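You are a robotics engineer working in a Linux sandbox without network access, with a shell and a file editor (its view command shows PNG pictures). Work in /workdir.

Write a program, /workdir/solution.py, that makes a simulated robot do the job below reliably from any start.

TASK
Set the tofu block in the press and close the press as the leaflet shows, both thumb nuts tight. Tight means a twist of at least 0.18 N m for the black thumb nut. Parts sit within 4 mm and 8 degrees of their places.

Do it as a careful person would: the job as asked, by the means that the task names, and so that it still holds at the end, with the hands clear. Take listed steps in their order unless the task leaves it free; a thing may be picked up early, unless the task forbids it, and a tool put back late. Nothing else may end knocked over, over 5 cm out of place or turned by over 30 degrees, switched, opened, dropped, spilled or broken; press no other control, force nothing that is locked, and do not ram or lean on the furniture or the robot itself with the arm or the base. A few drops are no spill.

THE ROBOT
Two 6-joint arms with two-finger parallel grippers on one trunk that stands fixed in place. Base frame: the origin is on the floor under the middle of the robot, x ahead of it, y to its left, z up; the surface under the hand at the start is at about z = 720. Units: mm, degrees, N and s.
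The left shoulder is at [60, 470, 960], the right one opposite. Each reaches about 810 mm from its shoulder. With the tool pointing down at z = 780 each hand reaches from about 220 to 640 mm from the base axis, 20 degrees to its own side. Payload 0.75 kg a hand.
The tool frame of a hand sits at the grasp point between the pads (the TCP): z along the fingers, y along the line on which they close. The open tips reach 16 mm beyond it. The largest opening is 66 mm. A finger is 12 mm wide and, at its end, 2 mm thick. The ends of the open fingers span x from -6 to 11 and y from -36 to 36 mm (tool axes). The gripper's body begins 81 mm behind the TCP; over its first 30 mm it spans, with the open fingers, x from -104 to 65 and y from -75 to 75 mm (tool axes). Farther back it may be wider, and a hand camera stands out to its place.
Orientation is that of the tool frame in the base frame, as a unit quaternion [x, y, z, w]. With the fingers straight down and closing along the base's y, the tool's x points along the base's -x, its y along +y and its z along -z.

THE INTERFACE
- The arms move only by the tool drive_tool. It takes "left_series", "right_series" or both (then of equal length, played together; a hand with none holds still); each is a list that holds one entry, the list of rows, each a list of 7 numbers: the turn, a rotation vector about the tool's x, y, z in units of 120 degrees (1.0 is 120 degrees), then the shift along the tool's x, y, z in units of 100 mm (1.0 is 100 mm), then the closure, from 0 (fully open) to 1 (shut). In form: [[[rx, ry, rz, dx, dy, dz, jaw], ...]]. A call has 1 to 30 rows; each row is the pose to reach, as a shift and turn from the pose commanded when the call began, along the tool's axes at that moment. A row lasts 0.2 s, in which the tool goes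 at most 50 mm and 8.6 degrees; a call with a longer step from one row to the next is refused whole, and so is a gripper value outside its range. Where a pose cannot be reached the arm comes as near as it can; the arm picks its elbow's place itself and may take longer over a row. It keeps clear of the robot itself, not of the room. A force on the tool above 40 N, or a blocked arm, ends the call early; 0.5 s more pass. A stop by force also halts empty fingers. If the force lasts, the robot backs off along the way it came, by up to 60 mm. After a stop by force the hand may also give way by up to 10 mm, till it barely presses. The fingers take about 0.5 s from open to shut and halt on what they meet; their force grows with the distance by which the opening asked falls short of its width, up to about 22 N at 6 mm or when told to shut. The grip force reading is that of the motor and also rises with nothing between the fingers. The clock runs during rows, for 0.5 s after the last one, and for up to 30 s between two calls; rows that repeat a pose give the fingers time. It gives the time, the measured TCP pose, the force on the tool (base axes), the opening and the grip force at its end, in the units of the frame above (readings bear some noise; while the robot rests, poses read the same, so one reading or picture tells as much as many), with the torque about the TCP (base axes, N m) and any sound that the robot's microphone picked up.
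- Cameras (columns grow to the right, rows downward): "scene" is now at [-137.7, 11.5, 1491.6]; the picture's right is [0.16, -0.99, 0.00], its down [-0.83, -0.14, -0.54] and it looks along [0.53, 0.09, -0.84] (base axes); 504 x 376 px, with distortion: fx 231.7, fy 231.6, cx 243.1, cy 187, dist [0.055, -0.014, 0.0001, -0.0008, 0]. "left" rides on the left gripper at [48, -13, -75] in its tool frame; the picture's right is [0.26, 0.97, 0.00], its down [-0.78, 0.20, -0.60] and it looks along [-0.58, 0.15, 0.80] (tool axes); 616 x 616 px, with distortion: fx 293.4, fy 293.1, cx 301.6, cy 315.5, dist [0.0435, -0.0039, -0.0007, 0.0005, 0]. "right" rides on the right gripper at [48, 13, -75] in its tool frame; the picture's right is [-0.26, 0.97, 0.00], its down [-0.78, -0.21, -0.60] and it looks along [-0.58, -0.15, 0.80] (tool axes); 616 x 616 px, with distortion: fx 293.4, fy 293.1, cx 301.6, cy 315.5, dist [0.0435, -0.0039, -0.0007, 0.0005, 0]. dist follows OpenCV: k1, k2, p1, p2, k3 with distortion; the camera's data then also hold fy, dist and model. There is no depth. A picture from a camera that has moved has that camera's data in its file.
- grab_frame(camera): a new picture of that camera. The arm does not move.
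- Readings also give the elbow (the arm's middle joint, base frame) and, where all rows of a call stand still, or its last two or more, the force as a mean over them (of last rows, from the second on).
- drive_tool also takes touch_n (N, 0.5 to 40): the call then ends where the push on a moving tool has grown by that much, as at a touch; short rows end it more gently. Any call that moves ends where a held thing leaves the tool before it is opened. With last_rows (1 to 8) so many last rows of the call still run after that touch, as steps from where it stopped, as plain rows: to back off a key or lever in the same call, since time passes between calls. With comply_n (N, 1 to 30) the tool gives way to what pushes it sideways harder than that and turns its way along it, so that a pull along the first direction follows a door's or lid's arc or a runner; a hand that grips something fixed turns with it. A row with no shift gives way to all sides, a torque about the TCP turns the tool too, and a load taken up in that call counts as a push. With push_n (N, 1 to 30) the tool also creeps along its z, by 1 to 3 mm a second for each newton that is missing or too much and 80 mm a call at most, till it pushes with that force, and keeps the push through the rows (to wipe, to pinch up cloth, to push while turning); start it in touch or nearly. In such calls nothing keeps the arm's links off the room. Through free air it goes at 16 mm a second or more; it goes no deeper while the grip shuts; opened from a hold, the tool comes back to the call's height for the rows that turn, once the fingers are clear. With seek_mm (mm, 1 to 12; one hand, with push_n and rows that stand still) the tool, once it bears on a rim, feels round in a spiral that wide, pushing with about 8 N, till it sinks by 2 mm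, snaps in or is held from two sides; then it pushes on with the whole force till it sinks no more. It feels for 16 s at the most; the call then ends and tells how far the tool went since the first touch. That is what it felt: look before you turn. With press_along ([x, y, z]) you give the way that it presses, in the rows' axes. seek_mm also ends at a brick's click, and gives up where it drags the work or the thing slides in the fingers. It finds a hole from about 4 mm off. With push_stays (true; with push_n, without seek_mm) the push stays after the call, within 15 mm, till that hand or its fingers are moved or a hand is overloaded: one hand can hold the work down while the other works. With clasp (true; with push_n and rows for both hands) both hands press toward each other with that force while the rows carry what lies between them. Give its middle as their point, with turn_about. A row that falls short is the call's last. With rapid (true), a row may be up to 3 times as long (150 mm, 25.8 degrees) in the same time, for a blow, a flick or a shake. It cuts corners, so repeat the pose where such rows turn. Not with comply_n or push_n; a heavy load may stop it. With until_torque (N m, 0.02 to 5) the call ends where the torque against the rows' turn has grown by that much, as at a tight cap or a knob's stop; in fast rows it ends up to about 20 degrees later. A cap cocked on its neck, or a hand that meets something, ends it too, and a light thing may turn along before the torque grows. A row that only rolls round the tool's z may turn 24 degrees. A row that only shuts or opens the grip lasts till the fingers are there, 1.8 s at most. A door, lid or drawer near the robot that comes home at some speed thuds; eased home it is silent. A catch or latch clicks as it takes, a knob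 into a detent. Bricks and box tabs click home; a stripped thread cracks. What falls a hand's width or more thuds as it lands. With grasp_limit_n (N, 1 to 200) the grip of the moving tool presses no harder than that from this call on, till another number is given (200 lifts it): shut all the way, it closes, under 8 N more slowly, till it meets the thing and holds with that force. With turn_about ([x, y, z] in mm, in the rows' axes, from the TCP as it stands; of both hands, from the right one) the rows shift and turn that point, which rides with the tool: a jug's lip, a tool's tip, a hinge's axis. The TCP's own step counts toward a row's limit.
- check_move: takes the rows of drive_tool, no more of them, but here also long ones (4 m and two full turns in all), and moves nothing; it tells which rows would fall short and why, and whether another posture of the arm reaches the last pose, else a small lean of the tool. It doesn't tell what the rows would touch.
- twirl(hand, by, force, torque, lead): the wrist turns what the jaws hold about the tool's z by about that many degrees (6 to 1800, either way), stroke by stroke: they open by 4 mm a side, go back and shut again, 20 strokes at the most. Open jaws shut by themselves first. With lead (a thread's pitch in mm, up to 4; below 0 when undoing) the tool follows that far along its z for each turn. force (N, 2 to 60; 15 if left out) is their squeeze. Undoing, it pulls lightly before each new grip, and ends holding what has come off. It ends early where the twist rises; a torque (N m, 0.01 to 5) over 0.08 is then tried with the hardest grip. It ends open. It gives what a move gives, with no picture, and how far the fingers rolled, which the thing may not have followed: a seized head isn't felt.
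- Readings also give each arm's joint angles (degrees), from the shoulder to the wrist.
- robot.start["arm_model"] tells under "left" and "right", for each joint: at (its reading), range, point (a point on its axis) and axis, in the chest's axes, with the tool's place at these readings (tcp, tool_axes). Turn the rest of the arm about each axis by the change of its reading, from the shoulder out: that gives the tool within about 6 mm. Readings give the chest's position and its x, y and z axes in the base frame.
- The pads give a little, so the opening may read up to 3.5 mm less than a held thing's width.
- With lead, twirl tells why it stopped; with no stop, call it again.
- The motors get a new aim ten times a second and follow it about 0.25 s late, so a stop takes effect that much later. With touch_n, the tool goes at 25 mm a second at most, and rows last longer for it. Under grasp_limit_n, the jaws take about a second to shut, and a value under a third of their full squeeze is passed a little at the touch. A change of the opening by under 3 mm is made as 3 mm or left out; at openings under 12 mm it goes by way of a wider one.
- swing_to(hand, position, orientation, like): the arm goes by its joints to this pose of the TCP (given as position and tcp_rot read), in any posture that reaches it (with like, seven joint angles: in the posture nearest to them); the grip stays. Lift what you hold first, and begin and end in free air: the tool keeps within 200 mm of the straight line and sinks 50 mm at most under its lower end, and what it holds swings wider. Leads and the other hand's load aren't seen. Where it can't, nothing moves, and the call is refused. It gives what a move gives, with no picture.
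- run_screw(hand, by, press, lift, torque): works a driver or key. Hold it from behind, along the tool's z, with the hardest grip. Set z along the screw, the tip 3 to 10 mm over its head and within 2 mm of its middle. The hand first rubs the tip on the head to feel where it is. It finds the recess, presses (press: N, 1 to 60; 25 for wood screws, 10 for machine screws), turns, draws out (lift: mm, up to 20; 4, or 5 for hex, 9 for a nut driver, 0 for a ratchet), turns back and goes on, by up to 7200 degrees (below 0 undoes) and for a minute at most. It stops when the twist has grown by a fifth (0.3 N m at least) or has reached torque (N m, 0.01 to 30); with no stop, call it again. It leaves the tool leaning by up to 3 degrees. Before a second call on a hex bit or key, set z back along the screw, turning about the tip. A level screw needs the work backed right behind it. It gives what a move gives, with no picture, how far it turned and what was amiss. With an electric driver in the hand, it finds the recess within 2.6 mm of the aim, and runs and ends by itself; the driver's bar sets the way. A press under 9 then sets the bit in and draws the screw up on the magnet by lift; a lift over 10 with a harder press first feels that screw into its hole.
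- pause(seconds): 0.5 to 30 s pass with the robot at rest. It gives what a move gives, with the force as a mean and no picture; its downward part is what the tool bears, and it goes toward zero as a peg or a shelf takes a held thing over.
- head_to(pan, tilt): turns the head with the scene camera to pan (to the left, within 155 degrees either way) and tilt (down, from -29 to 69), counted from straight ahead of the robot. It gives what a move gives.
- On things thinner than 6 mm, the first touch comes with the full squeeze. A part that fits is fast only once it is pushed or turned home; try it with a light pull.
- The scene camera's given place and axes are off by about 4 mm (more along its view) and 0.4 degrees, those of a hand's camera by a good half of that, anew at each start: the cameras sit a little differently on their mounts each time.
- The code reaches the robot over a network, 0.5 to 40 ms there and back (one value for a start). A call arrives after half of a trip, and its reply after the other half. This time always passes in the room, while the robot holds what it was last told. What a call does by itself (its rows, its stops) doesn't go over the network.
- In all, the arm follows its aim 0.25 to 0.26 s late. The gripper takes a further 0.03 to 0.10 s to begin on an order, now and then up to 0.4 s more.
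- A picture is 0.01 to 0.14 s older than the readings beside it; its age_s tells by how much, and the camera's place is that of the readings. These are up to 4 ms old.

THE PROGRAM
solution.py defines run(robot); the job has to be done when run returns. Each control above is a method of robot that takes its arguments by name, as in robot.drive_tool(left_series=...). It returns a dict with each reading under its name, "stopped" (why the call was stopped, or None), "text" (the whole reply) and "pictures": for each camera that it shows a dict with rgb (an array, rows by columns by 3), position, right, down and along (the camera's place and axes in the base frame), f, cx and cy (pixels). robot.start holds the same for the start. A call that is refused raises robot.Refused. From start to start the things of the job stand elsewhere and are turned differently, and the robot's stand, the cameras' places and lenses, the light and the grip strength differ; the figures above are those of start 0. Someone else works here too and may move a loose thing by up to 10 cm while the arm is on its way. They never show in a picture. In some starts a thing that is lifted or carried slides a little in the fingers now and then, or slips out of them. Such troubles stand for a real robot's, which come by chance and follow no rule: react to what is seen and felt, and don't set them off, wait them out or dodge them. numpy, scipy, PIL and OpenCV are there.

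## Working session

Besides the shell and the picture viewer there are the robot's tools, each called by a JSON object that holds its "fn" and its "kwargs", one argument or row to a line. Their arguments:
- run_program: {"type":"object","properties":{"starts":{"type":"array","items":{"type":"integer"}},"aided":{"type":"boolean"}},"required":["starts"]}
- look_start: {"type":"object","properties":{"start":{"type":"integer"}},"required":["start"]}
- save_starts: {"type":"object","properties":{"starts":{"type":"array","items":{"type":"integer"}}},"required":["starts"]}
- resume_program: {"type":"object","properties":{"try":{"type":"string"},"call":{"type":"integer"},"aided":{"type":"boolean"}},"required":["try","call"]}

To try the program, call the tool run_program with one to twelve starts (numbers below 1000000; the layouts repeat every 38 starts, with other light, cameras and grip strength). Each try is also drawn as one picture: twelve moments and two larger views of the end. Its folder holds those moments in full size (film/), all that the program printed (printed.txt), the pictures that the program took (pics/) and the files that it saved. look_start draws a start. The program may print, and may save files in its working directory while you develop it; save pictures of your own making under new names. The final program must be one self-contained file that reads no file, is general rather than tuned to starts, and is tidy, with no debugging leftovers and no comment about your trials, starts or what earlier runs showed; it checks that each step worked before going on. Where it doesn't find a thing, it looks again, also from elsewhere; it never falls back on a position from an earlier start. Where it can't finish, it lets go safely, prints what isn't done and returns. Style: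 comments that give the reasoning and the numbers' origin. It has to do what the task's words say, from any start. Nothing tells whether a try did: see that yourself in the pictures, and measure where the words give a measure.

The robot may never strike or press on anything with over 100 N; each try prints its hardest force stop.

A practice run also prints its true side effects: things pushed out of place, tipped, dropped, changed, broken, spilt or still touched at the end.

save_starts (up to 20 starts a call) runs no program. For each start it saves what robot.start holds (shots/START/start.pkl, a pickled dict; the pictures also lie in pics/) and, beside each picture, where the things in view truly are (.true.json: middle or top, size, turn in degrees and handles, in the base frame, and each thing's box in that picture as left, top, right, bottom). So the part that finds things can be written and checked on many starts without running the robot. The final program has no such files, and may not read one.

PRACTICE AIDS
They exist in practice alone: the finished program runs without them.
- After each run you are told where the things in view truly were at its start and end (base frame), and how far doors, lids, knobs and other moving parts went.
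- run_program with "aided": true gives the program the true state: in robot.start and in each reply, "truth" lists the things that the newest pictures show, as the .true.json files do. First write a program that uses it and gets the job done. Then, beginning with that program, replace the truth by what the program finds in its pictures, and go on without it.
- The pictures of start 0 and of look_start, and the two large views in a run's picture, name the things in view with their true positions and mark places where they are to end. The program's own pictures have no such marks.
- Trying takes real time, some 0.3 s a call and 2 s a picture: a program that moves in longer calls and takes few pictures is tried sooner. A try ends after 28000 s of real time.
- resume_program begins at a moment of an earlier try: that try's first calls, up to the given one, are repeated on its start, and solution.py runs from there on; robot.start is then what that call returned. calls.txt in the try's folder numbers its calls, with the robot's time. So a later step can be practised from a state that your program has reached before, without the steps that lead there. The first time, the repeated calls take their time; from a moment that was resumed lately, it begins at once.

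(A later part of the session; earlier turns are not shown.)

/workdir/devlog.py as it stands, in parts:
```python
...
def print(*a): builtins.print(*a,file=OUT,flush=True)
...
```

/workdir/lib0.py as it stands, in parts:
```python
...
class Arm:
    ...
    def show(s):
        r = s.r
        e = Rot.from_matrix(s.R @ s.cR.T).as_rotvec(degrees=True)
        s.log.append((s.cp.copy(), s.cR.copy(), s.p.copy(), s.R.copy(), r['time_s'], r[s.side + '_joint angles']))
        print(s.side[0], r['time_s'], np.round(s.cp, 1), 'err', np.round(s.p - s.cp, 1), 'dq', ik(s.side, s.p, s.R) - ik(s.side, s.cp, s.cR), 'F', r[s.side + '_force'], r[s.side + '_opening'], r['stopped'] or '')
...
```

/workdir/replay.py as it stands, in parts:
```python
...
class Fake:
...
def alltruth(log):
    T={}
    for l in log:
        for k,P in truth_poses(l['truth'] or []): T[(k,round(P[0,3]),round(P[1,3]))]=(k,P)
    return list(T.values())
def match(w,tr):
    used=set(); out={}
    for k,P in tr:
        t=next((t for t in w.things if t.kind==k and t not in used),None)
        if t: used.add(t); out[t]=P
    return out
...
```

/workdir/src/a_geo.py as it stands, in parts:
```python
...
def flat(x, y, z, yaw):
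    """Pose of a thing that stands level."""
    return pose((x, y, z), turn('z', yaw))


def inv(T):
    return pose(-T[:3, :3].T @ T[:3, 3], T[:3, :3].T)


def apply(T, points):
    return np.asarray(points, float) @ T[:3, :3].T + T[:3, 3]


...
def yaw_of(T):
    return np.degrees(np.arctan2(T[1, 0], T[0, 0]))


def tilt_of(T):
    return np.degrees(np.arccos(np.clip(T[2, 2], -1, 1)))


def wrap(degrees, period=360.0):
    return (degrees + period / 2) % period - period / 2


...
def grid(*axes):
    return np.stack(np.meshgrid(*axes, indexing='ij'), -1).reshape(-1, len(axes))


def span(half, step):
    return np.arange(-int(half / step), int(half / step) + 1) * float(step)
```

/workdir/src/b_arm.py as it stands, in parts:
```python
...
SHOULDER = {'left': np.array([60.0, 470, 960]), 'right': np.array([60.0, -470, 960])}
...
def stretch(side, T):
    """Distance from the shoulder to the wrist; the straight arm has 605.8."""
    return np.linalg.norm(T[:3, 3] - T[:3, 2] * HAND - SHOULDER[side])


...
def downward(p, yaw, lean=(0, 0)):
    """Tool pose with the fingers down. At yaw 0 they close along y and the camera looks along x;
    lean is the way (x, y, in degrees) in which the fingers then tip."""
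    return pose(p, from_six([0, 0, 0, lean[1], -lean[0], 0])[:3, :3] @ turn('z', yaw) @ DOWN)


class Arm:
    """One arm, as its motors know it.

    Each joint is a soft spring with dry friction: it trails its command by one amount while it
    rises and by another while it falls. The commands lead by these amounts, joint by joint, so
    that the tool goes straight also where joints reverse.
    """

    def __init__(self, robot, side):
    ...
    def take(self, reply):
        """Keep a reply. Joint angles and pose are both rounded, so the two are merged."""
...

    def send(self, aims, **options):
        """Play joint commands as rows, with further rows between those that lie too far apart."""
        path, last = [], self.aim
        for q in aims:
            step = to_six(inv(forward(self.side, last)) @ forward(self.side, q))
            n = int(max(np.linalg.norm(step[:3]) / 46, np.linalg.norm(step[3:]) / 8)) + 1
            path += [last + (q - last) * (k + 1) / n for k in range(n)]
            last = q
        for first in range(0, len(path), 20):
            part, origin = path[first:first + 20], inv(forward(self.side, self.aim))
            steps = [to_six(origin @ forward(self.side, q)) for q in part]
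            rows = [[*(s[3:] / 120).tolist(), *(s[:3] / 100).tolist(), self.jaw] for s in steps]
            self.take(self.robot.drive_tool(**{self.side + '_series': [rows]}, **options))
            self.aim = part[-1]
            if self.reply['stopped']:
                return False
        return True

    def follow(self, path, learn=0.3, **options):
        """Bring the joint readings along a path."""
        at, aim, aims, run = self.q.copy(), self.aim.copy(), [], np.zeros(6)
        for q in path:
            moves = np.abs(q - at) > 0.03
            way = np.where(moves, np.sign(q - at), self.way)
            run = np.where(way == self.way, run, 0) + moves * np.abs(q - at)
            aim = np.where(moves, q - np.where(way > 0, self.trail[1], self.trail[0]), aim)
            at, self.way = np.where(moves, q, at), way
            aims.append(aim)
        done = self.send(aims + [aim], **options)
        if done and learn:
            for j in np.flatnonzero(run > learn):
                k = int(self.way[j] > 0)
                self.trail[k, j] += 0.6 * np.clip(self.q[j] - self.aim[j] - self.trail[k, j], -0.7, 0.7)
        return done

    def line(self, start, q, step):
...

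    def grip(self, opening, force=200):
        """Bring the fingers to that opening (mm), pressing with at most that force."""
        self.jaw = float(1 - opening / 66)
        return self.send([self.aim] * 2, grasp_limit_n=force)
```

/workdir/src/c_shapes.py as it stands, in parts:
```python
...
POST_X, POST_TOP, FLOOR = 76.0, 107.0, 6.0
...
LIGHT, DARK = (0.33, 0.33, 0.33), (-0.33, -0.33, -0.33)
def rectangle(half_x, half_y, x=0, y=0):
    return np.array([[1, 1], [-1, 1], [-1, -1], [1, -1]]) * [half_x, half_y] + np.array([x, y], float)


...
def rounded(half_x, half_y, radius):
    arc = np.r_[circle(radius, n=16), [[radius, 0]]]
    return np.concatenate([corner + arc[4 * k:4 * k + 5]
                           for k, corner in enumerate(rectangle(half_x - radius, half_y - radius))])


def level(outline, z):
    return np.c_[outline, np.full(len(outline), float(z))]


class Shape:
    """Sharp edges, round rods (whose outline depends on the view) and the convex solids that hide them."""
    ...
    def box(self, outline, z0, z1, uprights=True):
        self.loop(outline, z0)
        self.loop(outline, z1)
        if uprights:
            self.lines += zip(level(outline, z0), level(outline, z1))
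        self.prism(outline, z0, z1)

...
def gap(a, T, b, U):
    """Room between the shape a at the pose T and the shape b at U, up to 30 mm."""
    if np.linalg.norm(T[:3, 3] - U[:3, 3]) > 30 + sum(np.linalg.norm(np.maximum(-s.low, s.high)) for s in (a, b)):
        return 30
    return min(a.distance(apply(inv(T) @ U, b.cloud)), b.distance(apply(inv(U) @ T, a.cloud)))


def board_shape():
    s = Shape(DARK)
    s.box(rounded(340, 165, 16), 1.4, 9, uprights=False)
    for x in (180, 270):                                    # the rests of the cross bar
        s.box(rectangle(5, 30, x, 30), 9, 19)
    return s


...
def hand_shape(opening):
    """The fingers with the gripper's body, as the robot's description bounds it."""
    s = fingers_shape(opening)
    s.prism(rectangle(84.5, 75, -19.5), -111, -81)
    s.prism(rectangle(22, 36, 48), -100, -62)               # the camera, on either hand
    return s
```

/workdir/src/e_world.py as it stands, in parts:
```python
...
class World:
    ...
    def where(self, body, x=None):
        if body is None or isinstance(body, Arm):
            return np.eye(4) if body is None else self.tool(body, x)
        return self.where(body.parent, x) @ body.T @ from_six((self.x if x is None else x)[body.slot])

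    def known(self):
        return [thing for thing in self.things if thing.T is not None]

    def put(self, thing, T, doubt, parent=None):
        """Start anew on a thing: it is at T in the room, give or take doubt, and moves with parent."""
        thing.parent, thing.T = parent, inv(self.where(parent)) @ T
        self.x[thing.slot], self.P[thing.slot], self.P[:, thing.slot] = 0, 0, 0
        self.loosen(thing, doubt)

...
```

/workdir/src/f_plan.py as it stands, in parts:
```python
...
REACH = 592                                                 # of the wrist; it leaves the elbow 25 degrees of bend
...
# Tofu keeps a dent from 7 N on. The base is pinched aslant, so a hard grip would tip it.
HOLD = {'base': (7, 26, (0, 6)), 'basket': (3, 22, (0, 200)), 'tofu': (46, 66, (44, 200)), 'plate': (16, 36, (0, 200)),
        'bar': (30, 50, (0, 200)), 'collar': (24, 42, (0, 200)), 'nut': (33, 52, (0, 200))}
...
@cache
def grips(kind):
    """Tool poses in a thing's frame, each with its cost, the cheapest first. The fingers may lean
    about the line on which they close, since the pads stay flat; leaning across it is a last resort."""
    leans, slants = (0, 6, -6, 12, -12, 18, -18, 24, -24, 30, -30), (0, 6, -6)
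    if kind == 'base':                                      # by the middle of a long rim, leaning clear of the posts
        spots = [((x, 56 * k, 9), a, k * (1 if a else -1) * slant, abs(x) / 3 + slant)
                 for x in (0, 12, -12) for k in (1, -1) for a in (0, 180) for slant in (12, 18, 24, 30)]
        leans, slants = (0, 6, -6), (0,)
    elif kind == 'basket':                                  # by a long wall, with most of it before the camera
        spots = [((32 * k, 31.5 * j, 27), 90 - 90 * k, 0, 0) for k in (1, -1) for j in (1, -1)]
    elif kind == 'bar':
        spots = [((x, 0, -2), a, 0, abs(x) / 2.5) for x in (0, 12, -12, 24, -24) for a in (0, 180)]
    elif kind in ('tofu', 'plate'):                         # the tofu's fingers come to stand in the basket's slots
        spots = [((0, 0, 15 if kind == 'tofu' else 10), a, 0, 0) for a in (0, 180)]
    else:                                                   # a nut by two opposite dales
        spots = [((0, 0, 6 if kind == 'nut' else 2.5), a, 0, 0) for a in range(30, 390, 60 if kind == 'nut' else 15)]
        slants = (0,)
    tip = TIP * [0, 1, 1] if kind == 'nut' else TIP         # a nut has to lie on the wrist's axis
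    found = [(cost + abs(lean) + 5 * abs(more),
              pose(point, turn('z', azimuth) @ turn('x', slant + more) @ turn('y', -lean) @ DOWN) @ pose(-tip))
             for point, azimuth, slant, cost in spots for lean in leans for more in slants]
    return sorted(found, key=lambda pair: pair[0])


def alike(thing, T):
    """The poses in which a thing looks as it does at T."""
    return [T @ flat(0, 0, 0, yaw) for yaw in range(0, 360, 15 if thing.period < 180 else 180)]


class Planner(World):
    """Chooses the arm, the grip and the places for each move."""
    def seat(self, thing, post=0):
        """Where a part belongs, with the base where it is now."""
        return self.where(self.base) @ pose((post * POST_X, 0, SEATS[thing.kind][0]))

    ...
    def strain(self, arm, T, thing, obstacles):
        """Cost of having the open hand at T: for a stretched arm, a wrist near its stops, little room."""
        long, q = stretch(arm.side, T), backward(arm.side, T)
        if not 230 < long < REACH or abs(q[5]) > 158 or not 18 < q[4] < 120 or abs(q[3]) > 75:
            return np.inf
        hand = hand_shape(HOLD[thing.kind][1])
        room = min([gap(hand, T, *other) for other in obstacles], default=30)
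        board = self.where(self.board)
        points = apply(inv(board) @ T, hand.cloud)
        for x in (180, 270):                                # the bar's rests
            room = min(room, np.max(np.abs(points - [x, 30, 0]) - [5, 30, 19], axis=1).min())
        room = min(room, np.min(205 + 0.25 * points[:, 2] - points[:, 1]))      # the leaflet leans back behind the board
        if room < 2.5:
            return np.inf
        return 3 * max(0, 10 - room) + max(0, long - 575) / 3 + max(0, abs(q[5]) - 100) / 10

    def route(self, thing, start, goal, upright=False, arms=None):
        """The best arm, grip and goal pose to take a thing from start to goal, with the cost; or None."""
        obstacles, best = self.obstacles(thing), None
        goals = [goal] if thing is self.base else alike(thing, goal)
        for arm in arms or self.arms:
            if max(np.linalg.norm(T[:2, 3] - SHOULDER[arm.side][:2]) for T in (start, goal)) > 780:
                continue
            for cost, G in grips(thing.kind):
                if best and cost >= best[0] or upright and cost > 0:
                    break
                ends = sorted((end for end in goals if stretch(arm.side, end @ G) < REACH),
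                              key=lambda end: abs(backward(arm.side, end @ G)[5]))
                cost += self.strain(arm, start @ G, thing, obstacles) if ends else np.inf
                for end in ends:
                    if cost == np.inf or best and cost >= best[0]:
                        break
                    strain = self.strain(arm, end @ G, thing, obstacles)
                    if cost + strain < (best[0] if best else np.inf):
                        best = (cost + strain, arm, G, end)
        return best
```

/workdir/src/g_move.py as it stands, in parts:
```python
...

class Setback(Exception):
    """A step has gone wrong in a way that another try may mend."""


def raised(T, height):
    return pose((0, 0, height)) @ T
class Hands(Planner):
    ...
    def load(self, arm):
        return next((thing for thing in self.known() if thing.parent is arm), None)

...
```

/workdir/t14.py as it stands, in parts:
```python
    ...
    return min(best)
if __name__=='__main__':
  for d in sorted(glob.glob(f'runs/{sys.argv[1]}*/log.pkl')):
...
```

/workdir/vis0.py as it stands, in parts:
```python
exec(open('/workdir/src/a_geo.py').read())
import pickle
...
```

View /workdir/v/a.png

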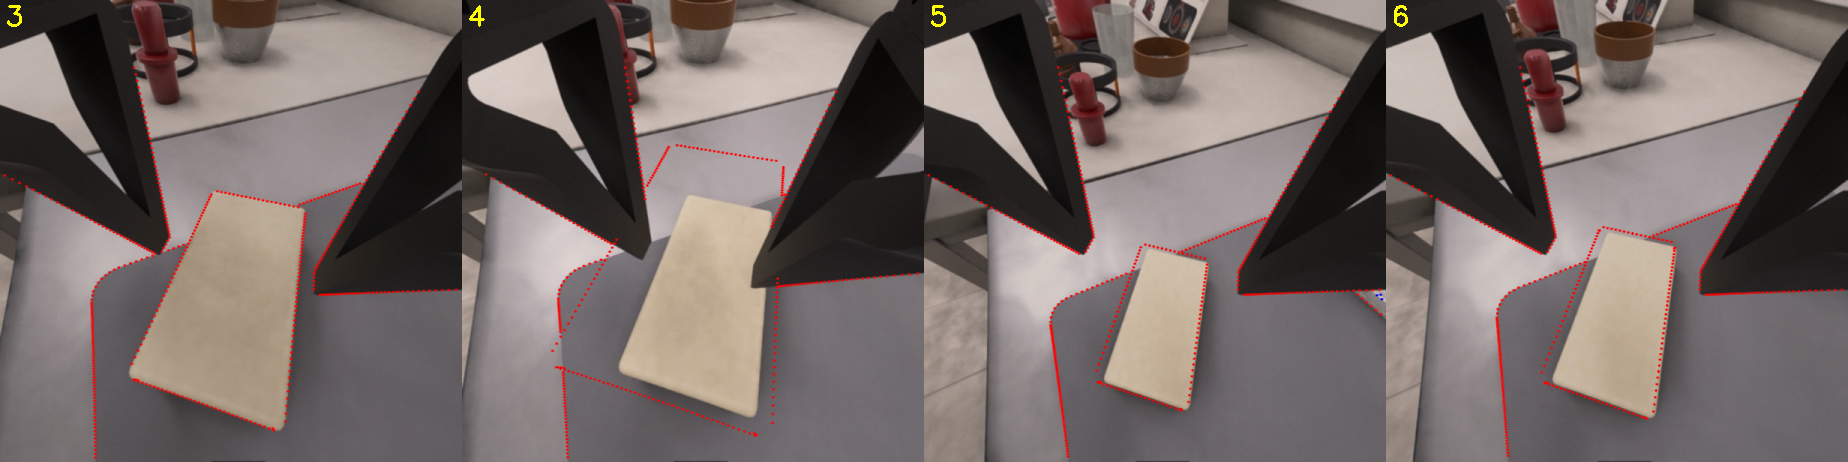

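```bash
cd /workdir
python3 - <<'E'
s=open('src/b_arm.py').read()
a=s.index("    def grip(self")
s=s[:a]+'''    def grip(self, opening, force=200, slowly=False):
        """Bring the fingers to that opening (mm), pressing with at most that force."""
        ramp = np.linspace(self.opening, opening, 2 + slowly * int(abs(self.opening - opening) / 3.5))[1:]
        rows = [[0] * 6 + [float(np.clip(1 - width / 66, 0, 1))] for width in [*ramp, opening]]
        self.jaw = rows[-1][-1]
        return self.drive(rows, grasp_limit_n=force)
'''
s=s.replace('''    def send(self, aims''','''    def drive(self, rows, **options):
        self.take(self.robot.drive_tool(**{self.side + '_series': [rows]}, **options))
        if self.reply['stopped']:                           # the robot then commands the pose where it stands
            self.aim = self.q.copy()
            raise Setback('the %s arm was stopped: %s' % (self.side, self.reply['stopped']))

    def send(self, aims''')
s=s.replace('''            self.take(self.robot.drive_tool(**{self.side + '_series': [rows]}, **options))
            self.aim = part[-1]
            if self.reply['stopped']:
                return False
        return True
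''','''            self.drive(rows, **options)
            self.aim = part[-1]
''')
s=s.replace('''        done = self.send(aims + [aim], **options)
        if done and learn:''','''        self.send(aims + [aim], **options)
        if learn:''').replace("        return done\n","").replace("return self.drive(rows, grasp","self.drive(rows, grasp")
s=s.replace('''class Arm:''','''class Setback(Exception):
    """A step has gone wrong in a way that another try may mend."""


class Arm:''')
open('src/b_arm.py','w').write(s)

s=open('src/f_plan.py').read()
s=s.replace("'tofu': (46, 66, (44, 200))","'tofu': (46, 66, (44, 8.5, True))")
s=s.replace('''        spots = [((x, 0, -2), a, 0, abs(x) / 2.5) for x in (0, 12, -12, 24, -24) for a in (0, 180)]''','''        spots = [((x, 0, z), a, 0, abs(x) / 2.5 + 2 * z + 4) for x in (0, 12, -12, 24, -24) for z in (-2, 4) for a in (0, 180)]''')
s=s.replace('''        if room < 2.5:
''','''        if room < 2.5 or thing is self.bar and points[:, 2].min() < 9.5:
''')
s=s.replace('''    def route(self, thing, start, goal, upright=False, arms=None):
        """The best arm, grip and goal pose to take a thing from start to goal, with the cost; or None."""
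        obstacles, best = self.obstacles(thing), None
        goals = [goal] if thing is self.base else alike(thing, goal)
        for arm in arms or self.arms:''','''    def route(self, thing, start, goal, upright=False, obstacles=None):
        """The best arm, grip and goal pose to take a thing from start to goal, with the cost; or None."""
        obstacles, best = self.obstacles(thing) if obstacles is None else obstacles, None
        goals = [goal] if thing is self.base else alike(thing, goal)

        def strain(arm, T, G):                              # the hand must also clear the posts of a base that it holds
            return self.strain(arm, T @ G, thing, obstacles + [(thing.shape, T)] * (thing is self.base))

        for arm in self.arms:''')
s=s.replace('''                cost += self.strain(arm, start @ G, thing, obstacles) if ends else np.inf
                for end in ends:
                    if cost == np.inf or best and cost >= best[0]:
                        break
                    strain = self.strain(arm, end @ G, thing, obstacles)
                    if cost + strain < (best[0] if best else np.inf):
                        best = (cost + strain, arm, G, end)
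        return best
''','''                cost += strain(arm, start, G) if ends else np.inf
                for end in ends[:12:1 + len(ends) // 8]:
                    if cost >= (best.cost if best else np.inf):
                        break
                    total = cost + strain(arm, end, G)
                    if total < (best.cost if best else np.inf):
                        best = Route(total, arm, G, end)
        return best

    def stopover(self, thing, goal, reserved=()):
        """A route to a free place on the board from which the goal (if any) can be reached in one go.
        The reserved shapes are kept clear, too."""
        board, start = self.where(self.board), self.where(thing)
        radius = np.linalg.norm(thing.shape.high[:2]) if thing.period > 60 else thing.shape.high[1]
        margin = min(radius, thing.shape.high[1] + 20) + 6
        places = apply(board, level(grid(span(340 - margin, 12), span(165 - margin, 12)), 9))
        taken = self.obstacles(thing) + list(reserved)
        taken += [(self.board.rests, board)]
        room = np.min([np.linalg.norm(np.maximum(np.abs(apply(inv(T), places) - (s.low + s.high) / 2) - (s.high - s.low) / 2, 0)[:, :2], axis=1)
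                       for s, T in taken], axis=0) - radius

        def beyond(points, arm):
            return np.maximum(np.linalg.norm(points[..., :2] - SHOULDER[arm.side][:2], axis=-1) - 565, 0)

        cost = np.min([beyond(places, arm) + beyond(start[:3, 3], arm) for arm in self.arms], axis=0)
        if goal is not None:
            cost += 2 * np.min([beyond(places, arm) + beyond(goal[:3, 3], arm) for arm in self.arms], axis=0)
        cost += 2 * np.maximum(35 - room, 0) + 0.03 * np.linalg.norm(places - start[:3, 3], axis=1) + np.where(room > 8, 0, np.inf)
        best = None
        for tried in range(30):
            k = cost.argmin()
            if cost[k] == np.inf or best and tried > 4:
                break
            cost[np.linalg.norm(places - places[k], axis=1) < 20] = np.inf
            for yaw in (0,) if thing.period < 180 else (0, 45, 90, 135):
                there = self.route(thing, start, flat(*places[k], yaw_of(start) + yaw))
                onward = there and (goal is None or self.route(thing, there.end, goal, thing.kind == 'nut', taken[:-1]))
                if onward:
                    there = there._replace(cost=there.cost + (0 if goal is None else onward.cost))
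                    best = there if not best or there.cost < best.cost else best
        return best

    def workable(self, T, reach):
        """With the base at T, can upright hands set the tofu and turn both nuts, and can the bar get there?"""
        def within(arm, point):
            return stretch(arm.side, downward(apply(T, point), 0)) < reach

        def far(arm, U):
            return np.linalg.norm(U[:2, 3] - SHOULDER[arm.side][:2])

        return (any(within(arm, (0, 0, 45)) and far(arm, self.where(self.tofu)) < 690 for arm in self.arms)
                and all(any(within(arm, (x, 0, POST_TOP + 25)) for arm in self.arms) for x in (POST_X, -POST_X))
                and any(max(far(arm, T), far(arm, self.where(self.bar))) < reach + 90 for arm in self.arms))

    def work_place(self):
        """The nearest workable place for the base, as a route, with the loose things that are in the way of it
        and the shapes that the base and the hand take on that way."""
        board, start = self.where(self.board), self.where(self.base)
        fixed = [(self.board.rests, board)] + [(self.bar.shape, self.where(self.bar))] * (self.bar.parent is None)
        loose = [thing for thing in self.known() if thing.parent is None and thing not in (self.base, self.board, self.bar)]
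        yaw = yaw_of(start) + wrap(yaw_of(board) - yaw_of(start), 180)
        goals = [flat(*place, yaw) for place in apply(board, level(grid(span(235, 8), span(104, 8)), 9))]
        goals = sorted((T for T in goals if self.workable(T, REACH - 9)), key=lambda T: np.linalg.norm(T[:3, 3] - start[:3, 3]))
        best = None
        for goal in goals[:60]:
            way = [flat(*(start[:3, 3] + f * (goal[:3, 3] - start[:3, 3])), yaw_of(start) + f * (yaw - yaw_of(start))) for f in (0.33, 0.67, 1)]
            if min(gap(self.base.shape, T, *other) for T in way for other in fixed) < 10:
                continue
            route = self.route(self.base, start, goal, obstacles=fixed[1:])
            if route:
                swept = [(self.base.shape, T) for T in way] + [(hand_shape(26), T @ route.grip) for T in [start] + way]
                blocking = [thing for thing in loose if min(gap(thing.shape, self.where(thing), *s) for s in swept) < 9]
                cost = route.cost / 2 + np.linalg.norm(goal[:3, 3] - start[:3, 3]) + 60 * len(blocking)
                if not best or cost < best[0]:
                    best = (cost, route, blocking, swept)
        return best and best[1:]
''')
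s=s.replace("best and cost >= best[0] or","best and cost >= best.cost or")
s=s.replace('''

@cache
def grips''','''
Route = namedtuple('Route', 'cost arm grip end')


@cache
def grips''')
s=s.replace('''        room = min([gap(hand, T, *other) for other in obstacles], default=30)
        board = self.where(self.board)
        points = apply(inv(board) @ T, hand.cloud)
        for x in (180, 270):                                # the bar's rests
            room = min(room, np.max(np.abs(points - [x, 30, 0]) - [5, 30, 19], axis=1).min())
''','''        board = self.where(self.board)
        room = min(gap(hand, T, *other) for other in obstacles + [(RESTS, board)])
        points = apply(inv(board) @ T, hand.cloud)
''').replace("self.board.rests","RESTS")
open('src/f_plan.py','w').write(s)
s=open('src/c_shapes.py').read()
s=s.replace('''def board_shape():
    s = Shape(DARK)
    s.box(rounded(340, 165, 16), 1.4, 9, uprights=False)
    for x in (180, 270):                                    # the rests of the cross bar
        s.box(rectangle(5, 30, x, 30), 9, 19)
    return s
''','''def rests_shape():
    """The two rests of the cross bar, in the frame of the board on which they are fixed."""
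    s = Shape(DARK)
    for x in (180, 270):
        s.box(rectangle(5, 30, x, 30), 9, 19)
    return s


def board_shape():
    s = rests_shape()
    s.box(rounded(340, 165, 16), 1.4, 9, uprights=False)
    return s
''')
open('src/c_shapes.py','w').write(s)
s=open('src/f_plan.py').read()
s=s.replace("Route = namedtuple","RESTS = rests_shape()\nRoute = namedtuple")
open('src/f_plan.py','w').write(s)
s=open('src/a_geo.py').read()
open('src/a_geo.py','w').write("from collections import namedtuple\n"+s)
E
cat > t13.py <<'E'
from replay import *
import json
def world(n):
    w=Planner(Fake(n)); tr=[]
    for f in glob.glob(f'shots/{n}/pics/*.true.json'):
        t=json.load(open(f)); tr.append(dict(truth=t if isinstance(t,list) else t['things']))
    for t,P in match(w,alltruth(tr)).items(): w.put(t,P,[1]*6); t.sure=True
    for t in w.things:
        if t.T is None: w.put(t,flat(575,-417,720,0),[1]*6)
    w.put(w.board,flat(*w.board.T[:2,3],720,-90),[1]*6)
    return w
def d(t,r): return '%s%s%.0f'%(t.kind[:4],r.arm.side[0].upper(),r.cost)+('/%.0f'%(180-tilt_of(r.grip)) if tilt_of(r.grip)<179 else '')
def go(n):
    w=world(n); t0=time.time(); s=f'{n} '
    if not w.workable(w.where(w.base),REACH-2):
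        p=w.work_place()
        if not p: return s+'NO WORKPLACE'
        r,blocking,swept=p
        for t in blocking:
            q=w.stopover(t,None,swept)
            if not q: return s+' CANNOT CLEAR '+t.kind
            s+='clear:%s>%s '%(d(t,q),q.end[:2,3].round()); w.put(t,q.end,[1]*6)
        s+='%s>%s '%(d(w.base,r),r.end[:2,3].round()); w.put(w.base,r.end,[1]*6)
    seq=[(t,0) for t in (w.basket,w.tofu,w.plate,w.bar)]
    k=np.sign(w.where(w.base)[1,0])
    for pair in (w.collars,w.nuts): seq+=list(zip(sorted(pair,key=lambda t:t.T[1,3]),(-k,k)))
    for t,post in seq:
        goal=w.seat(t,post); r=w.route(t,w.where(t),goal,t.kind=='nut')
        if not r:
            q=w.stopover(t,goal)
            if not q: s+=' FAIL:'+t.kind+' '; w.put(t,goal,[1]*6); continue
            s+='via:%s>%s '%(d(t,q),q.end[:2,3].round()); w.put(t,q.end,[1]*6); r=w.route(t,w.where(t),goal,t.kind=='nut')
        s+=d(t,r)+' '; w.put(t,r.end,[1]*6,w.base)
    return s+'%.0fs'%(time.time()-t0)
if __name__=='__main__':
    from multiprocessing import Pool
    for r in Pool(2).map(go,eval(sys.argv[1]),1): print(r)
E
export OMP_NUM_THREADS=1 OPENBLAS_NUM_THREADS=1; time python3 t13.py "range(38)"
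```

```text
0 baseL36/18>[439.  28.] baskL6/6 tofuL25 platL5 barR19/18 collR22 collR57/30 nutR0 nutL0 9s
1 clear:platR13/12>[ 335. -160.] baseL36/18>[399.  68.] baskL3 tofuL22 platR27/18 barR21/18 collR14 collL62/18 nutR1 via:nutR0>[275. -52.] nutL0 10s
2 clear:collR0>[ 263. -100.] baseL36/18>[439.  28.] baskL6/6 tofuL25 platL5 barR19/18 collR22 collL31/12 nutR0 via:nutR0>[299. -40.] nutL0 9s
3 clear:platL18/12>[519. 200.] clear:collL0>[363. 176.] baseL51/19>[435.  28.] baskL10/6 tofuL24 platL4 barR18/12 collR22 collL19 nutR0  FAIL:nut 5s
4 clear:platL0>[419. 346.] clear:collL0>[311. 178.] baseL36/18>[415.  54.] baskL22/18 tofuL22 platL2 barR20/18 collR23 collL19 via:nutR19/18>[ 347. -122.] nutR1 via:nutR17/12>[299. -38.] nutL0 6s
5 clear:collL0>[387. 176.] baseL51/19>[435.  28.] baskL6/6 tofuL24 platL26/12 barR18/12 collR22 collL28 nutR0  FAIL:nut 5s
6 baseL36/18>[439.  28.] baskL6/6 tofuL25 platL5 barR19/18 collR24/6 collL19 nutR0 via:nutR0>[323. -28.] nutL0 8s
7 clear:collR0>[ 359. -136.] baseL36/18>[439.  28.] baskL10/6 tofuL25 platL5 barR19/18 collR22 collL43/24 nutR0 via:nutR0>[275. -52.] nutL0 8s
8 clear:platR10/6>[ 435. -256.] clear:tofuL0>[423. 224.] baseL51/19>[435.  28.] baskL7 tofuL24 platR22/12 barR18/12 collR22 collL31/12 via:nutR12/12>[ 459. -280.] nutR0 via:nutL29/24>[375. 188.] nutL0 4s
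9 clear:platL0>[459. 200.] baseL51/19>[435.  28.] baskL6/6 tofuL24 platL12/6 barR18/12 collR22 collR53/30 via:nutR6/6>[ 459. -280.] nutR0  FAIL:nut 4s
10 clear:platR19/18>[ 385. -256.] baseL36/18>[417. 100.] baskL3 tofuL22 platR41/30 barR36/30 collR27/12 collL51/24 via:nutR3>[325. -28.] nutL3 via:nutL15/12>[325. -52.] nutL3 8s
11 clear:nutR3>[ 361. -136.] clear:nutL0>[337. 296.] baseL36/18>[433.  28.] baskL6/6 tofuL23 platL9 barR17/12 collR22 collL31/12 nutR0 nutL0 6s
12 clear:platL0>[419. 200.] baseL36/18>[439.  28.] baskL6/6 tofuL25 platL11/6 barR19/18 collR22 collL19 nutR0 via:nutR0>[275. -52.] nutL0 7s
13 baskL3 tofuL22 platL2 barL29/24 collR36/18 via:collR22>[261. -48.] collL22 via:nutR0>[297.   0.] nutL0 via:nutR0>[309. -24.] nutL0 6s
14 clear:nutL0>[491. 332.] baseL36/18>[439.  28.] baskL6/6 tofuL25 platL5 barR19/18 collR22 collL32/18 nutR0 nutL0 7s
15 baskL3 tofuL22 platL3 barL29/24 collR37/18 collL22 nutL0 nutL0 1s
16 clear:platL0>[507. 212.] clear:collL12/12>[579. 272.] baseL51/19>[427.  20.] baskL6/6 tofuL37 platL5 barR24/12 collR22 collL22 nutR0  FAIL:nut 5s
17 baseL36/18>[439.  28.] baskL6/6 tofuL25 platL5 barR19/18 collR22 collL19 nutR0 via:nutR3>[323. -28.] nutL0 7s
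18 clear:collL0>[407. 214.] baseL36/18>[415.  54.] baskL3 tofuL22 platL2 barR20/18 collR23 collL31/12 nutR1 via:nutR5>[299. -38.] nutL0 5s
19 clear:platL0>[431. 346.] baseL36/18>[415.  54.] baskL6/6 tofuL22 platL2 barR20/18 collR23 collL19 nutR4 nutL0 3s
20 clear:collR0>[ 359. -110.] baseL36/18>[415.  54.] baskL3 tofuL22 platL2 barR20/18 collR23 collL19 nutR1 nutL0 4s
21 clear:platL0>[299. 188.] baseL36/18>[439.  28.] baskL6/6 tofuL25 platL5 barR19/18 collR22 collR54/30 nutR0 via:nutR0>[275. -52.] nutL0 7s
22 clear:platR23/18>[ 361. -196.] baseL36/18>[433.  28.] baskL7 tofuL23 platR22/12 barR17/12 collR22 collL26 nutR0 nutL0 6s
23 clear:platR41/8>[ 299. -208.] clear:collR2>[ 287. -124.] baseL36/18>[439.  28.] baskL6/6 tofuL25 platR23/12 barR19/18 collR22 collL19 nutR0 nutL0 8s
24 clear:platL0>[553. 188.] baseL36/18>[433.  28.] baskL6/6 tofuL23 platL4 barR19/12 collR22 collR56/30 nutR0 nutL2 5s
25 clear:platL35/30>[ 335. -160.] clear:nutR3>[ 527. -208.] baseL36/18>[439.  28.] baskL7 tofuL25 platR23/12 barR19/18 collR22 collL32/18 nutR0 nutL5 8s
26  CANNOT CLEAR plate
27 clear:platR1>[ 435. -256.] baseL51/19>[435.  28.] baskL16/12 tofuL24 platR22/12 barR18/12 collR26 collL28/6 nutR0  FAIL:nut 4s
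28 clear:platL0>[433. 200.] clear:collR0>[ 409. -136.] baseL36/18>[433.  28.] baskL6/6 tofuL23 platL11/6 barR17/12 collR22 collR53/30 nutR0 via:nutR0>[325. -28.] nutL0 6s
29 clear:platL0>[515. 296.] baseL36/18>[439.  28.] baskL6/6 tofuL25 platL5 barR19/18 collR22 collR54/30 nutR0 nutL0 7s
30 clear:platR34/30>[ 435. -244.] clear:nutR0>[ 375. -148.] baseL51/19>[435.  28.] baskL7 tofuL24 platR22/12 barR18/12 collR22 collR56/30 nutR0  FAIL:nut 5s
31  CANNOT CLEAR plate
32 clear:platL0>[311. 188.] baseL36/18>[439.  28.] baskL6/6 tofuL25 platL5 barR19/18 collR22 collR55/30 nutR0 nutL0 7s
33 baseL36/18>[439.  28.] baskL6/6 tofuL25 platL5 barR19/18 collR22 collR57/30 nutR0 nutL0 7s
34 clear:platL0>[567. 200.] baseL51/19>[411.  60.] baskL3 tofuL22 platL2 barR21/18 collR24 via:collR43>[ 363. -112.] collL43/30 nutR2  FAIL:nut 9s
35 clear:baskL0>[479. 236.] clear:collL0>[347. 164.] baseL36/18>[439.  28.] baskL6/6 tofuL25 platL5 barR19/18 collR22 collL19 nutR0 via:nutR0>[299. -40.] nutL0 8s
36 clear:platL7/6>[507. 246.] clear:collL0>[411. 282.] baseR48/19>[435.  26.] baskL8 tofuL37 platL5 barR17/12 collL38/24 collL19 nutR0  FAIL:nut 5s
37 baseL36/18>[413.  54.] baskL12/6 tofuL22 platL2 barR20/18 collR23 collL31/12 via:nutR21/6>[ 477. -134.] nutR1 nutL0 5s
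real	1m58.268s
user	3m50.653s
sys	0m1.882s
```

```bash
cd /workdir && ls && cat mk.sh && wc -l src/*.py && cat src/a_geo.py src/b_arm.py
```

```text
ba.py
ba006.pkl
cams006.pkl
dev.py
devlog.py
exp1.py
exp2.py
exp3.py
exp4.py
fcal.py
fing.pkl
ftri.py
fz.py
geo.pkl
geo.py
lay.py
lib0.py
mk.sh
ml.py
mont.py
pics
plot.py
replay.py
runs
shots
show.py
solution.py
src
start0
t1.py
t10.py
t11.py
t12.py
t13.py
t14.py
t2.py
t3.py
t4.py
t5.py
t6.py
t7.py
t8.py
t9.py
v
vis0.py
zoom.py
#!/bin/bash
# mk.sh [extra files]: build solution.py
cat src/*.py "$@" > solution.py && python3 -c "compile(open('solution.py').read(),'s','exec')"
   81 src/a_geo.py
  151 src/b_arm.py
  248 src/c_shapes.py
  160 src/d_see.py
  304 src/e_world.py
  166 src/f_plan.py
  132 src/g_move.py
 1242 total
from collections import namedtuple
from functools import cache, cached_property

import cv2
import numpy as np
from scipy.spatial import ConvexHull
from scipy.spatial.transform import Rotation


# ---------------------------------------------------------------- rigid poses (4 x 4, mm)

def turn(axis, degrees):
    """Rotation matrix about 'x', 'y' or 'z'."""
    c, s = np.cos(np.radians(degrees)), np.sin(np.radians(degrees))
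    return np.array({'x': ((1, 0, 0), (0, c, -s), (0, s, c)), 'y': ((c, 0, s), (0, 1, 0), (-s, 0, c)),
                     'z': ((c, -s, 0), (s, c, 0), (0, 0, 1))}[axis])


def unit(v):
    v = np.asarray(v, float)
    return v / np.maximum(np.linalg.norm(v, axis=-1, keepdims=True), 1e-12)


def pose(p=(0, 0, 0), R=None):
    T = np.eye(4)
    T[:3, 3] = p
    if R is not None:
        T[:3, :3] = R
    return T


def flat(x, y, z, yaw):
    """Pose of a thing that stands level."""
    return pose((x, y, z), turn('z', yaw))


def inv(T):
    return pose(-T[:3, :3].T @ T[:3, 3], T[:3, :3].T)


def apply(T, points):
    return np.asarray(points, float) @ T[:3, :3].T + T[:3, 3]


def rotvec(R):
    return Rotation.from_matrix(R[:3, :3]).as_rotvec(degrees=True)


def from_six(v):
    """Pose from a shift (mm) and a rotation vector (degrees)."""
    return pose(v[:3], cv2.Rodrigues(np.radians(v[3:]))[0])


def to_six(T):
    return np.r_[T[:3, 3], rotvec(T)]


def yaw_of(T):
    return np.degrees(np.arctan2(T[1, 0], T[0, 0]))


def tilt_of(T):
    return np.degrees(np.arccos(np.clip(T[2, 2], -1, 1)))


def wrap(degrees, period=360.0):
    return (degrees + period / 2) % period - period / 2


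def slopes(f, x, h=0.01):
    """Jacobian of f at x."""
    y = f(x)
    return np.array([f(x + h * e) - y for e in np.eye(len(x))]).T / h


def grid(*axes):
    return np.stack(np.meshgrid(*axes, indexing='ij'), -1).reshape(-1, len(axes))


def span(half, step):
    return np.arange(-int(half / step), int(half / step) + 1) * float(step)


# ---------------------------------------------------------------- the arms

# Link lengths as robot.start["arm_model"] gives them.
SHOULDER = {'left': np.array([60.0, 470, 960]), 'right': np.array([60.0, -470, 960])}
UPPER_ARM, FOREARM, HAND = np.array([59.55, 0, 300]), 300.0, 199.8
DOWN = np.diag([-1.0, 1, -1])


def forward(side, q):
    """Tool pose for the joints waist, shoulder, elbow, forearm roll, wrist pitch, wrist roll."""
    upper = turn('z', q[0]) @ turn('y', q[1])
    fore = upper @ turn('y', q[2])
    R = fore @ turn('z', q[3]) @ turn('y', q[4]) @ turn('z', q[5])
    return pose(SHOULDER[side] + upper @ UPPER_ARM + fore[:, 2] * FOREARM + R[:, 2] * HAND, R)


def stretch(side, T):
    """Distance from the shoulder to the wrist; the straight arm has 605.8."""
    return np.linalg.norm(T[:3, 3] - T[:3, 2] * HAND - SHOULDER[side])


def backward(side, T, roll=0.0):
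    """Joints for a tool pose, elbow up, with the wrist roll nearest to the given one."""
    w = T[:3, 3] - T[:3, 2] * HAND - SHOULDER[side]
    a, b = np.linalg.norm(UPPER_ARM), FOREARM
    crook = np.degrees(np.arctan2(UPPER_ARM[0], UPPER_ARM[2]))
    bend = np.arccos(np.clip((w @ w - a * a - b * b) / (2 * a * b), -1, 0.995))
    waist = np.degrees(np.arctan2(w[1], w[0]))
    shoulder = np.degrees(np.arctan2(np.hypot(w[0], w[1]), w[2])
                          - np.arctan2(b * np.sin(bend), a + b * np.cos(bend))) - crook
    elbow = np.degrees(bend) + crook
    M = (turn('z', waist) @ turn('y', shoulder + elbow)).T @ T[:3, :3]
    return np.array([waist, shoulder, elbow, np.degrees(np.arctan2(M[1, 2], M[0, 2])), tilt_of(M),
                     roll + wrap(np.degrees(np.arctan2(M[2, 1], -M[2, 0])) - roll)])


def within_reach(side, T, reach):
    """The pose, leaning outward about the TCP as far as it must to keep the wrist that near."""
    for _ in range(60):
        if stretch(side, T) <= reach:
            break
        axis = unit(np.cross(T[:3, 2], T[:3, 3] - SHOULDER[side]))
        T = pose(T[:3, 3], from_six(np.r_[0, 0, 0, axis * (0.1 + (stretch(side, T) - reach) / 4)])[:3, :3] @ T[:3, :3])
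    return T


def downward(p, yaw, lean=(0, 0)):
    """Tool pose with the fingers down. At yaw 0 they close along y and the camera looks along x;
    lean is the way (x, y, in degrees) in which the fingers then tip."""
    return pose(p, from_six([0, 0, 0, lean[1], -lean[0], 0])[:3, :3] @ turn('z', yaw) @ DOWN)


class Setback(Exception):
    """A step has gone wrong in a way that another try may mend."""


class Arm:
    """One arm, as its motors know it.

    Each joint is a soft spring with dry friction: it trails its command by one amount while it
    rises and by another while it falls. The commands lead by these amounts, joint by joint, so
    that the tool goes straight also where joints reverse.
    """

    def __init__(self, robot, side):
        self.robot, self.side = robot, side
        self.take(robot.start)
        self.aim = self.q.copy()
        self.jaw = 0.0
        # Reading minus command of a falling (row 0) and a rising (row 1) joint; refined on the way.
        self.trail = np.array([[0.2, 2.4, 0.9, 0.15, 0.35, 0.22], [-0.2, 0.2, -0.1, -0.15, -0.35, -0.22]])
        self.way = np.zeros(6)

    def take(self, reply):
        """Keep a reply. Joint angles and pose are both rounded, so the two are merged."""
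        self.reply = reply
        self.opening = reply[self.side + '_opening']
        T = pose(reply[self.side + '_position'], Rotation.from_quat(reply[self.side + '_tcp_rot']).as_matrix())
        mirror = -1 if self.side == 'left' else 1
        read = np.array(reply[self.side + '_joint angles'])[[0, 1, 3, 4, 5, 6]] * [mirror, 1, 1, mirror, 1, mirror]

        def misfit(q):
            return np.r_[to_six(inv(T) @ forward(self.side, q)) / ([0.1] * 3 + [0.06] * 3), (q - read) / 0.05]

        self.q = read - np.linalg.lstsq(slopes(misfit, read), misfit(read), rcond=None)[0]

    def swing(self, q):
        """Go there by the joints. This also makes the command known again."""
        T = forward(self.side, q)
        mirror = -1 if self.side == 'left' else 1
        self.take(self.robot.swing_to(
            hand=self.side, position=T[:3, 3].tolist(), orientation=Rotation.from_matrix(T[:3, :3]).as_quat().tolist(),
            like=[float(a) for a in (mirror * q[0], q[1], 0, q[2], mirror * q[3], q[4], mirror * q[5])]))
        self.aim = np.array(q, float)

    def drive(self, rows, **options):
        self.take(self.robot.drive_tool(**{self.side + '_series': [rows]}, **options))
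        if self.reply['stopped']:                           # the robot then commands the pose where it stands
            self.aim = self.q.copy()
            raise Setback('the %s arm was stopped: %s' % (self.side, self.reply['stopped']))

    def send(self, aims, **options):
        """Play joint commands as rows, with further rows between those that lie too far apart."""
        path, last = [], self.aim
        for q in aims:
            step = to_six(inv(forward(self.side, last)) @ forward(self.side, q))
            n = int(max(np.linalg.norm(step[:3]) / 46, np.linalg.norm(step[3:]) / 8)) + 1
            path += [last + (q - last) * (k + 1) / n for k in range(n)]
            last = q
        for first in range(0, len(path), 20):
            part, origin = path[first:first + 20], inv(forward(self.side, self.aim))
            steps = [to_six(origin @ forward(self.side, q)) for q in part]
            rows = [[*(s[3:] / 120).tolist(), *(s[:3] / 100).tolist(), self.jaw] for s in steps]
            self.drive(rows, **options)
            self.aim = part[-1]

    def follow(self, path, learn=0.3, **options):
        """Bring the joint readings along a path."""
        at, aim, aims, run = self.q.copy(), self.aim.copy(), [], np.zeros(6)
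        for q in path:
            moves = np.abs(q - at) > 0.03
            way = np.where(moves, np.sign(q - at), self.way)
            run = np.where(way == self.way, run, 0) + moves * np.abs(q - at)
            aim = np.where(moves, q - np.where(way > 0, self.trail[1], self.trail[0]), aim)
            at, self.way = np.where(moves, q, at), way
            aims.append(aim)
        self.send(aims + [aim], **options)
        if learn:
            for j in np.flatnonzero(run > learn):
                k = int(self.way[j] > 0)
                self.trail[k, j] += 0.6 * np.clip(self.q[j] - self.aim[j] - self.trail[k, j], -0.7, 0.7)

    def line(self, start, q, step):
        """Path between two sets of joints on which the TCP goes straight."""
        a, b = forward(self.side, start), forward(self.side, q)
        n = int(max(np.linalg.norm(b[:3, 3] - a[:3, 3]) / step, np.abs(q - start).max() / 7)) + 1
        path = []
        for f in np.arange(1, n) / n:
            between = start + f * (q - start)
            T = pose(a[:3, 3] + f * (b[:3, 3] - a[:3, 3]), forward(self.side, between)[:3, :3])
            path.append(backward(self.side, within_reach(self.side, T, 602), between[5]))
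        return path + [q]

    def grip(self, opening, force=200, slowly=False):
        """Bring the fingers to that opening (mm), pressing with at most that force."""
        ramp = np.linspace(self.opening, opening, 2 + slowly * int(abs(self.opening - opening) / 3.5))[1:]
        rows = [[0] * 6 + [float(np.clip(1 - width / 66, 0, 1))] for width in [*ramp, opening]]
        self.jaw = rows[-1][-1]
        self.drive(rows, grasp_limit_n=force)
```

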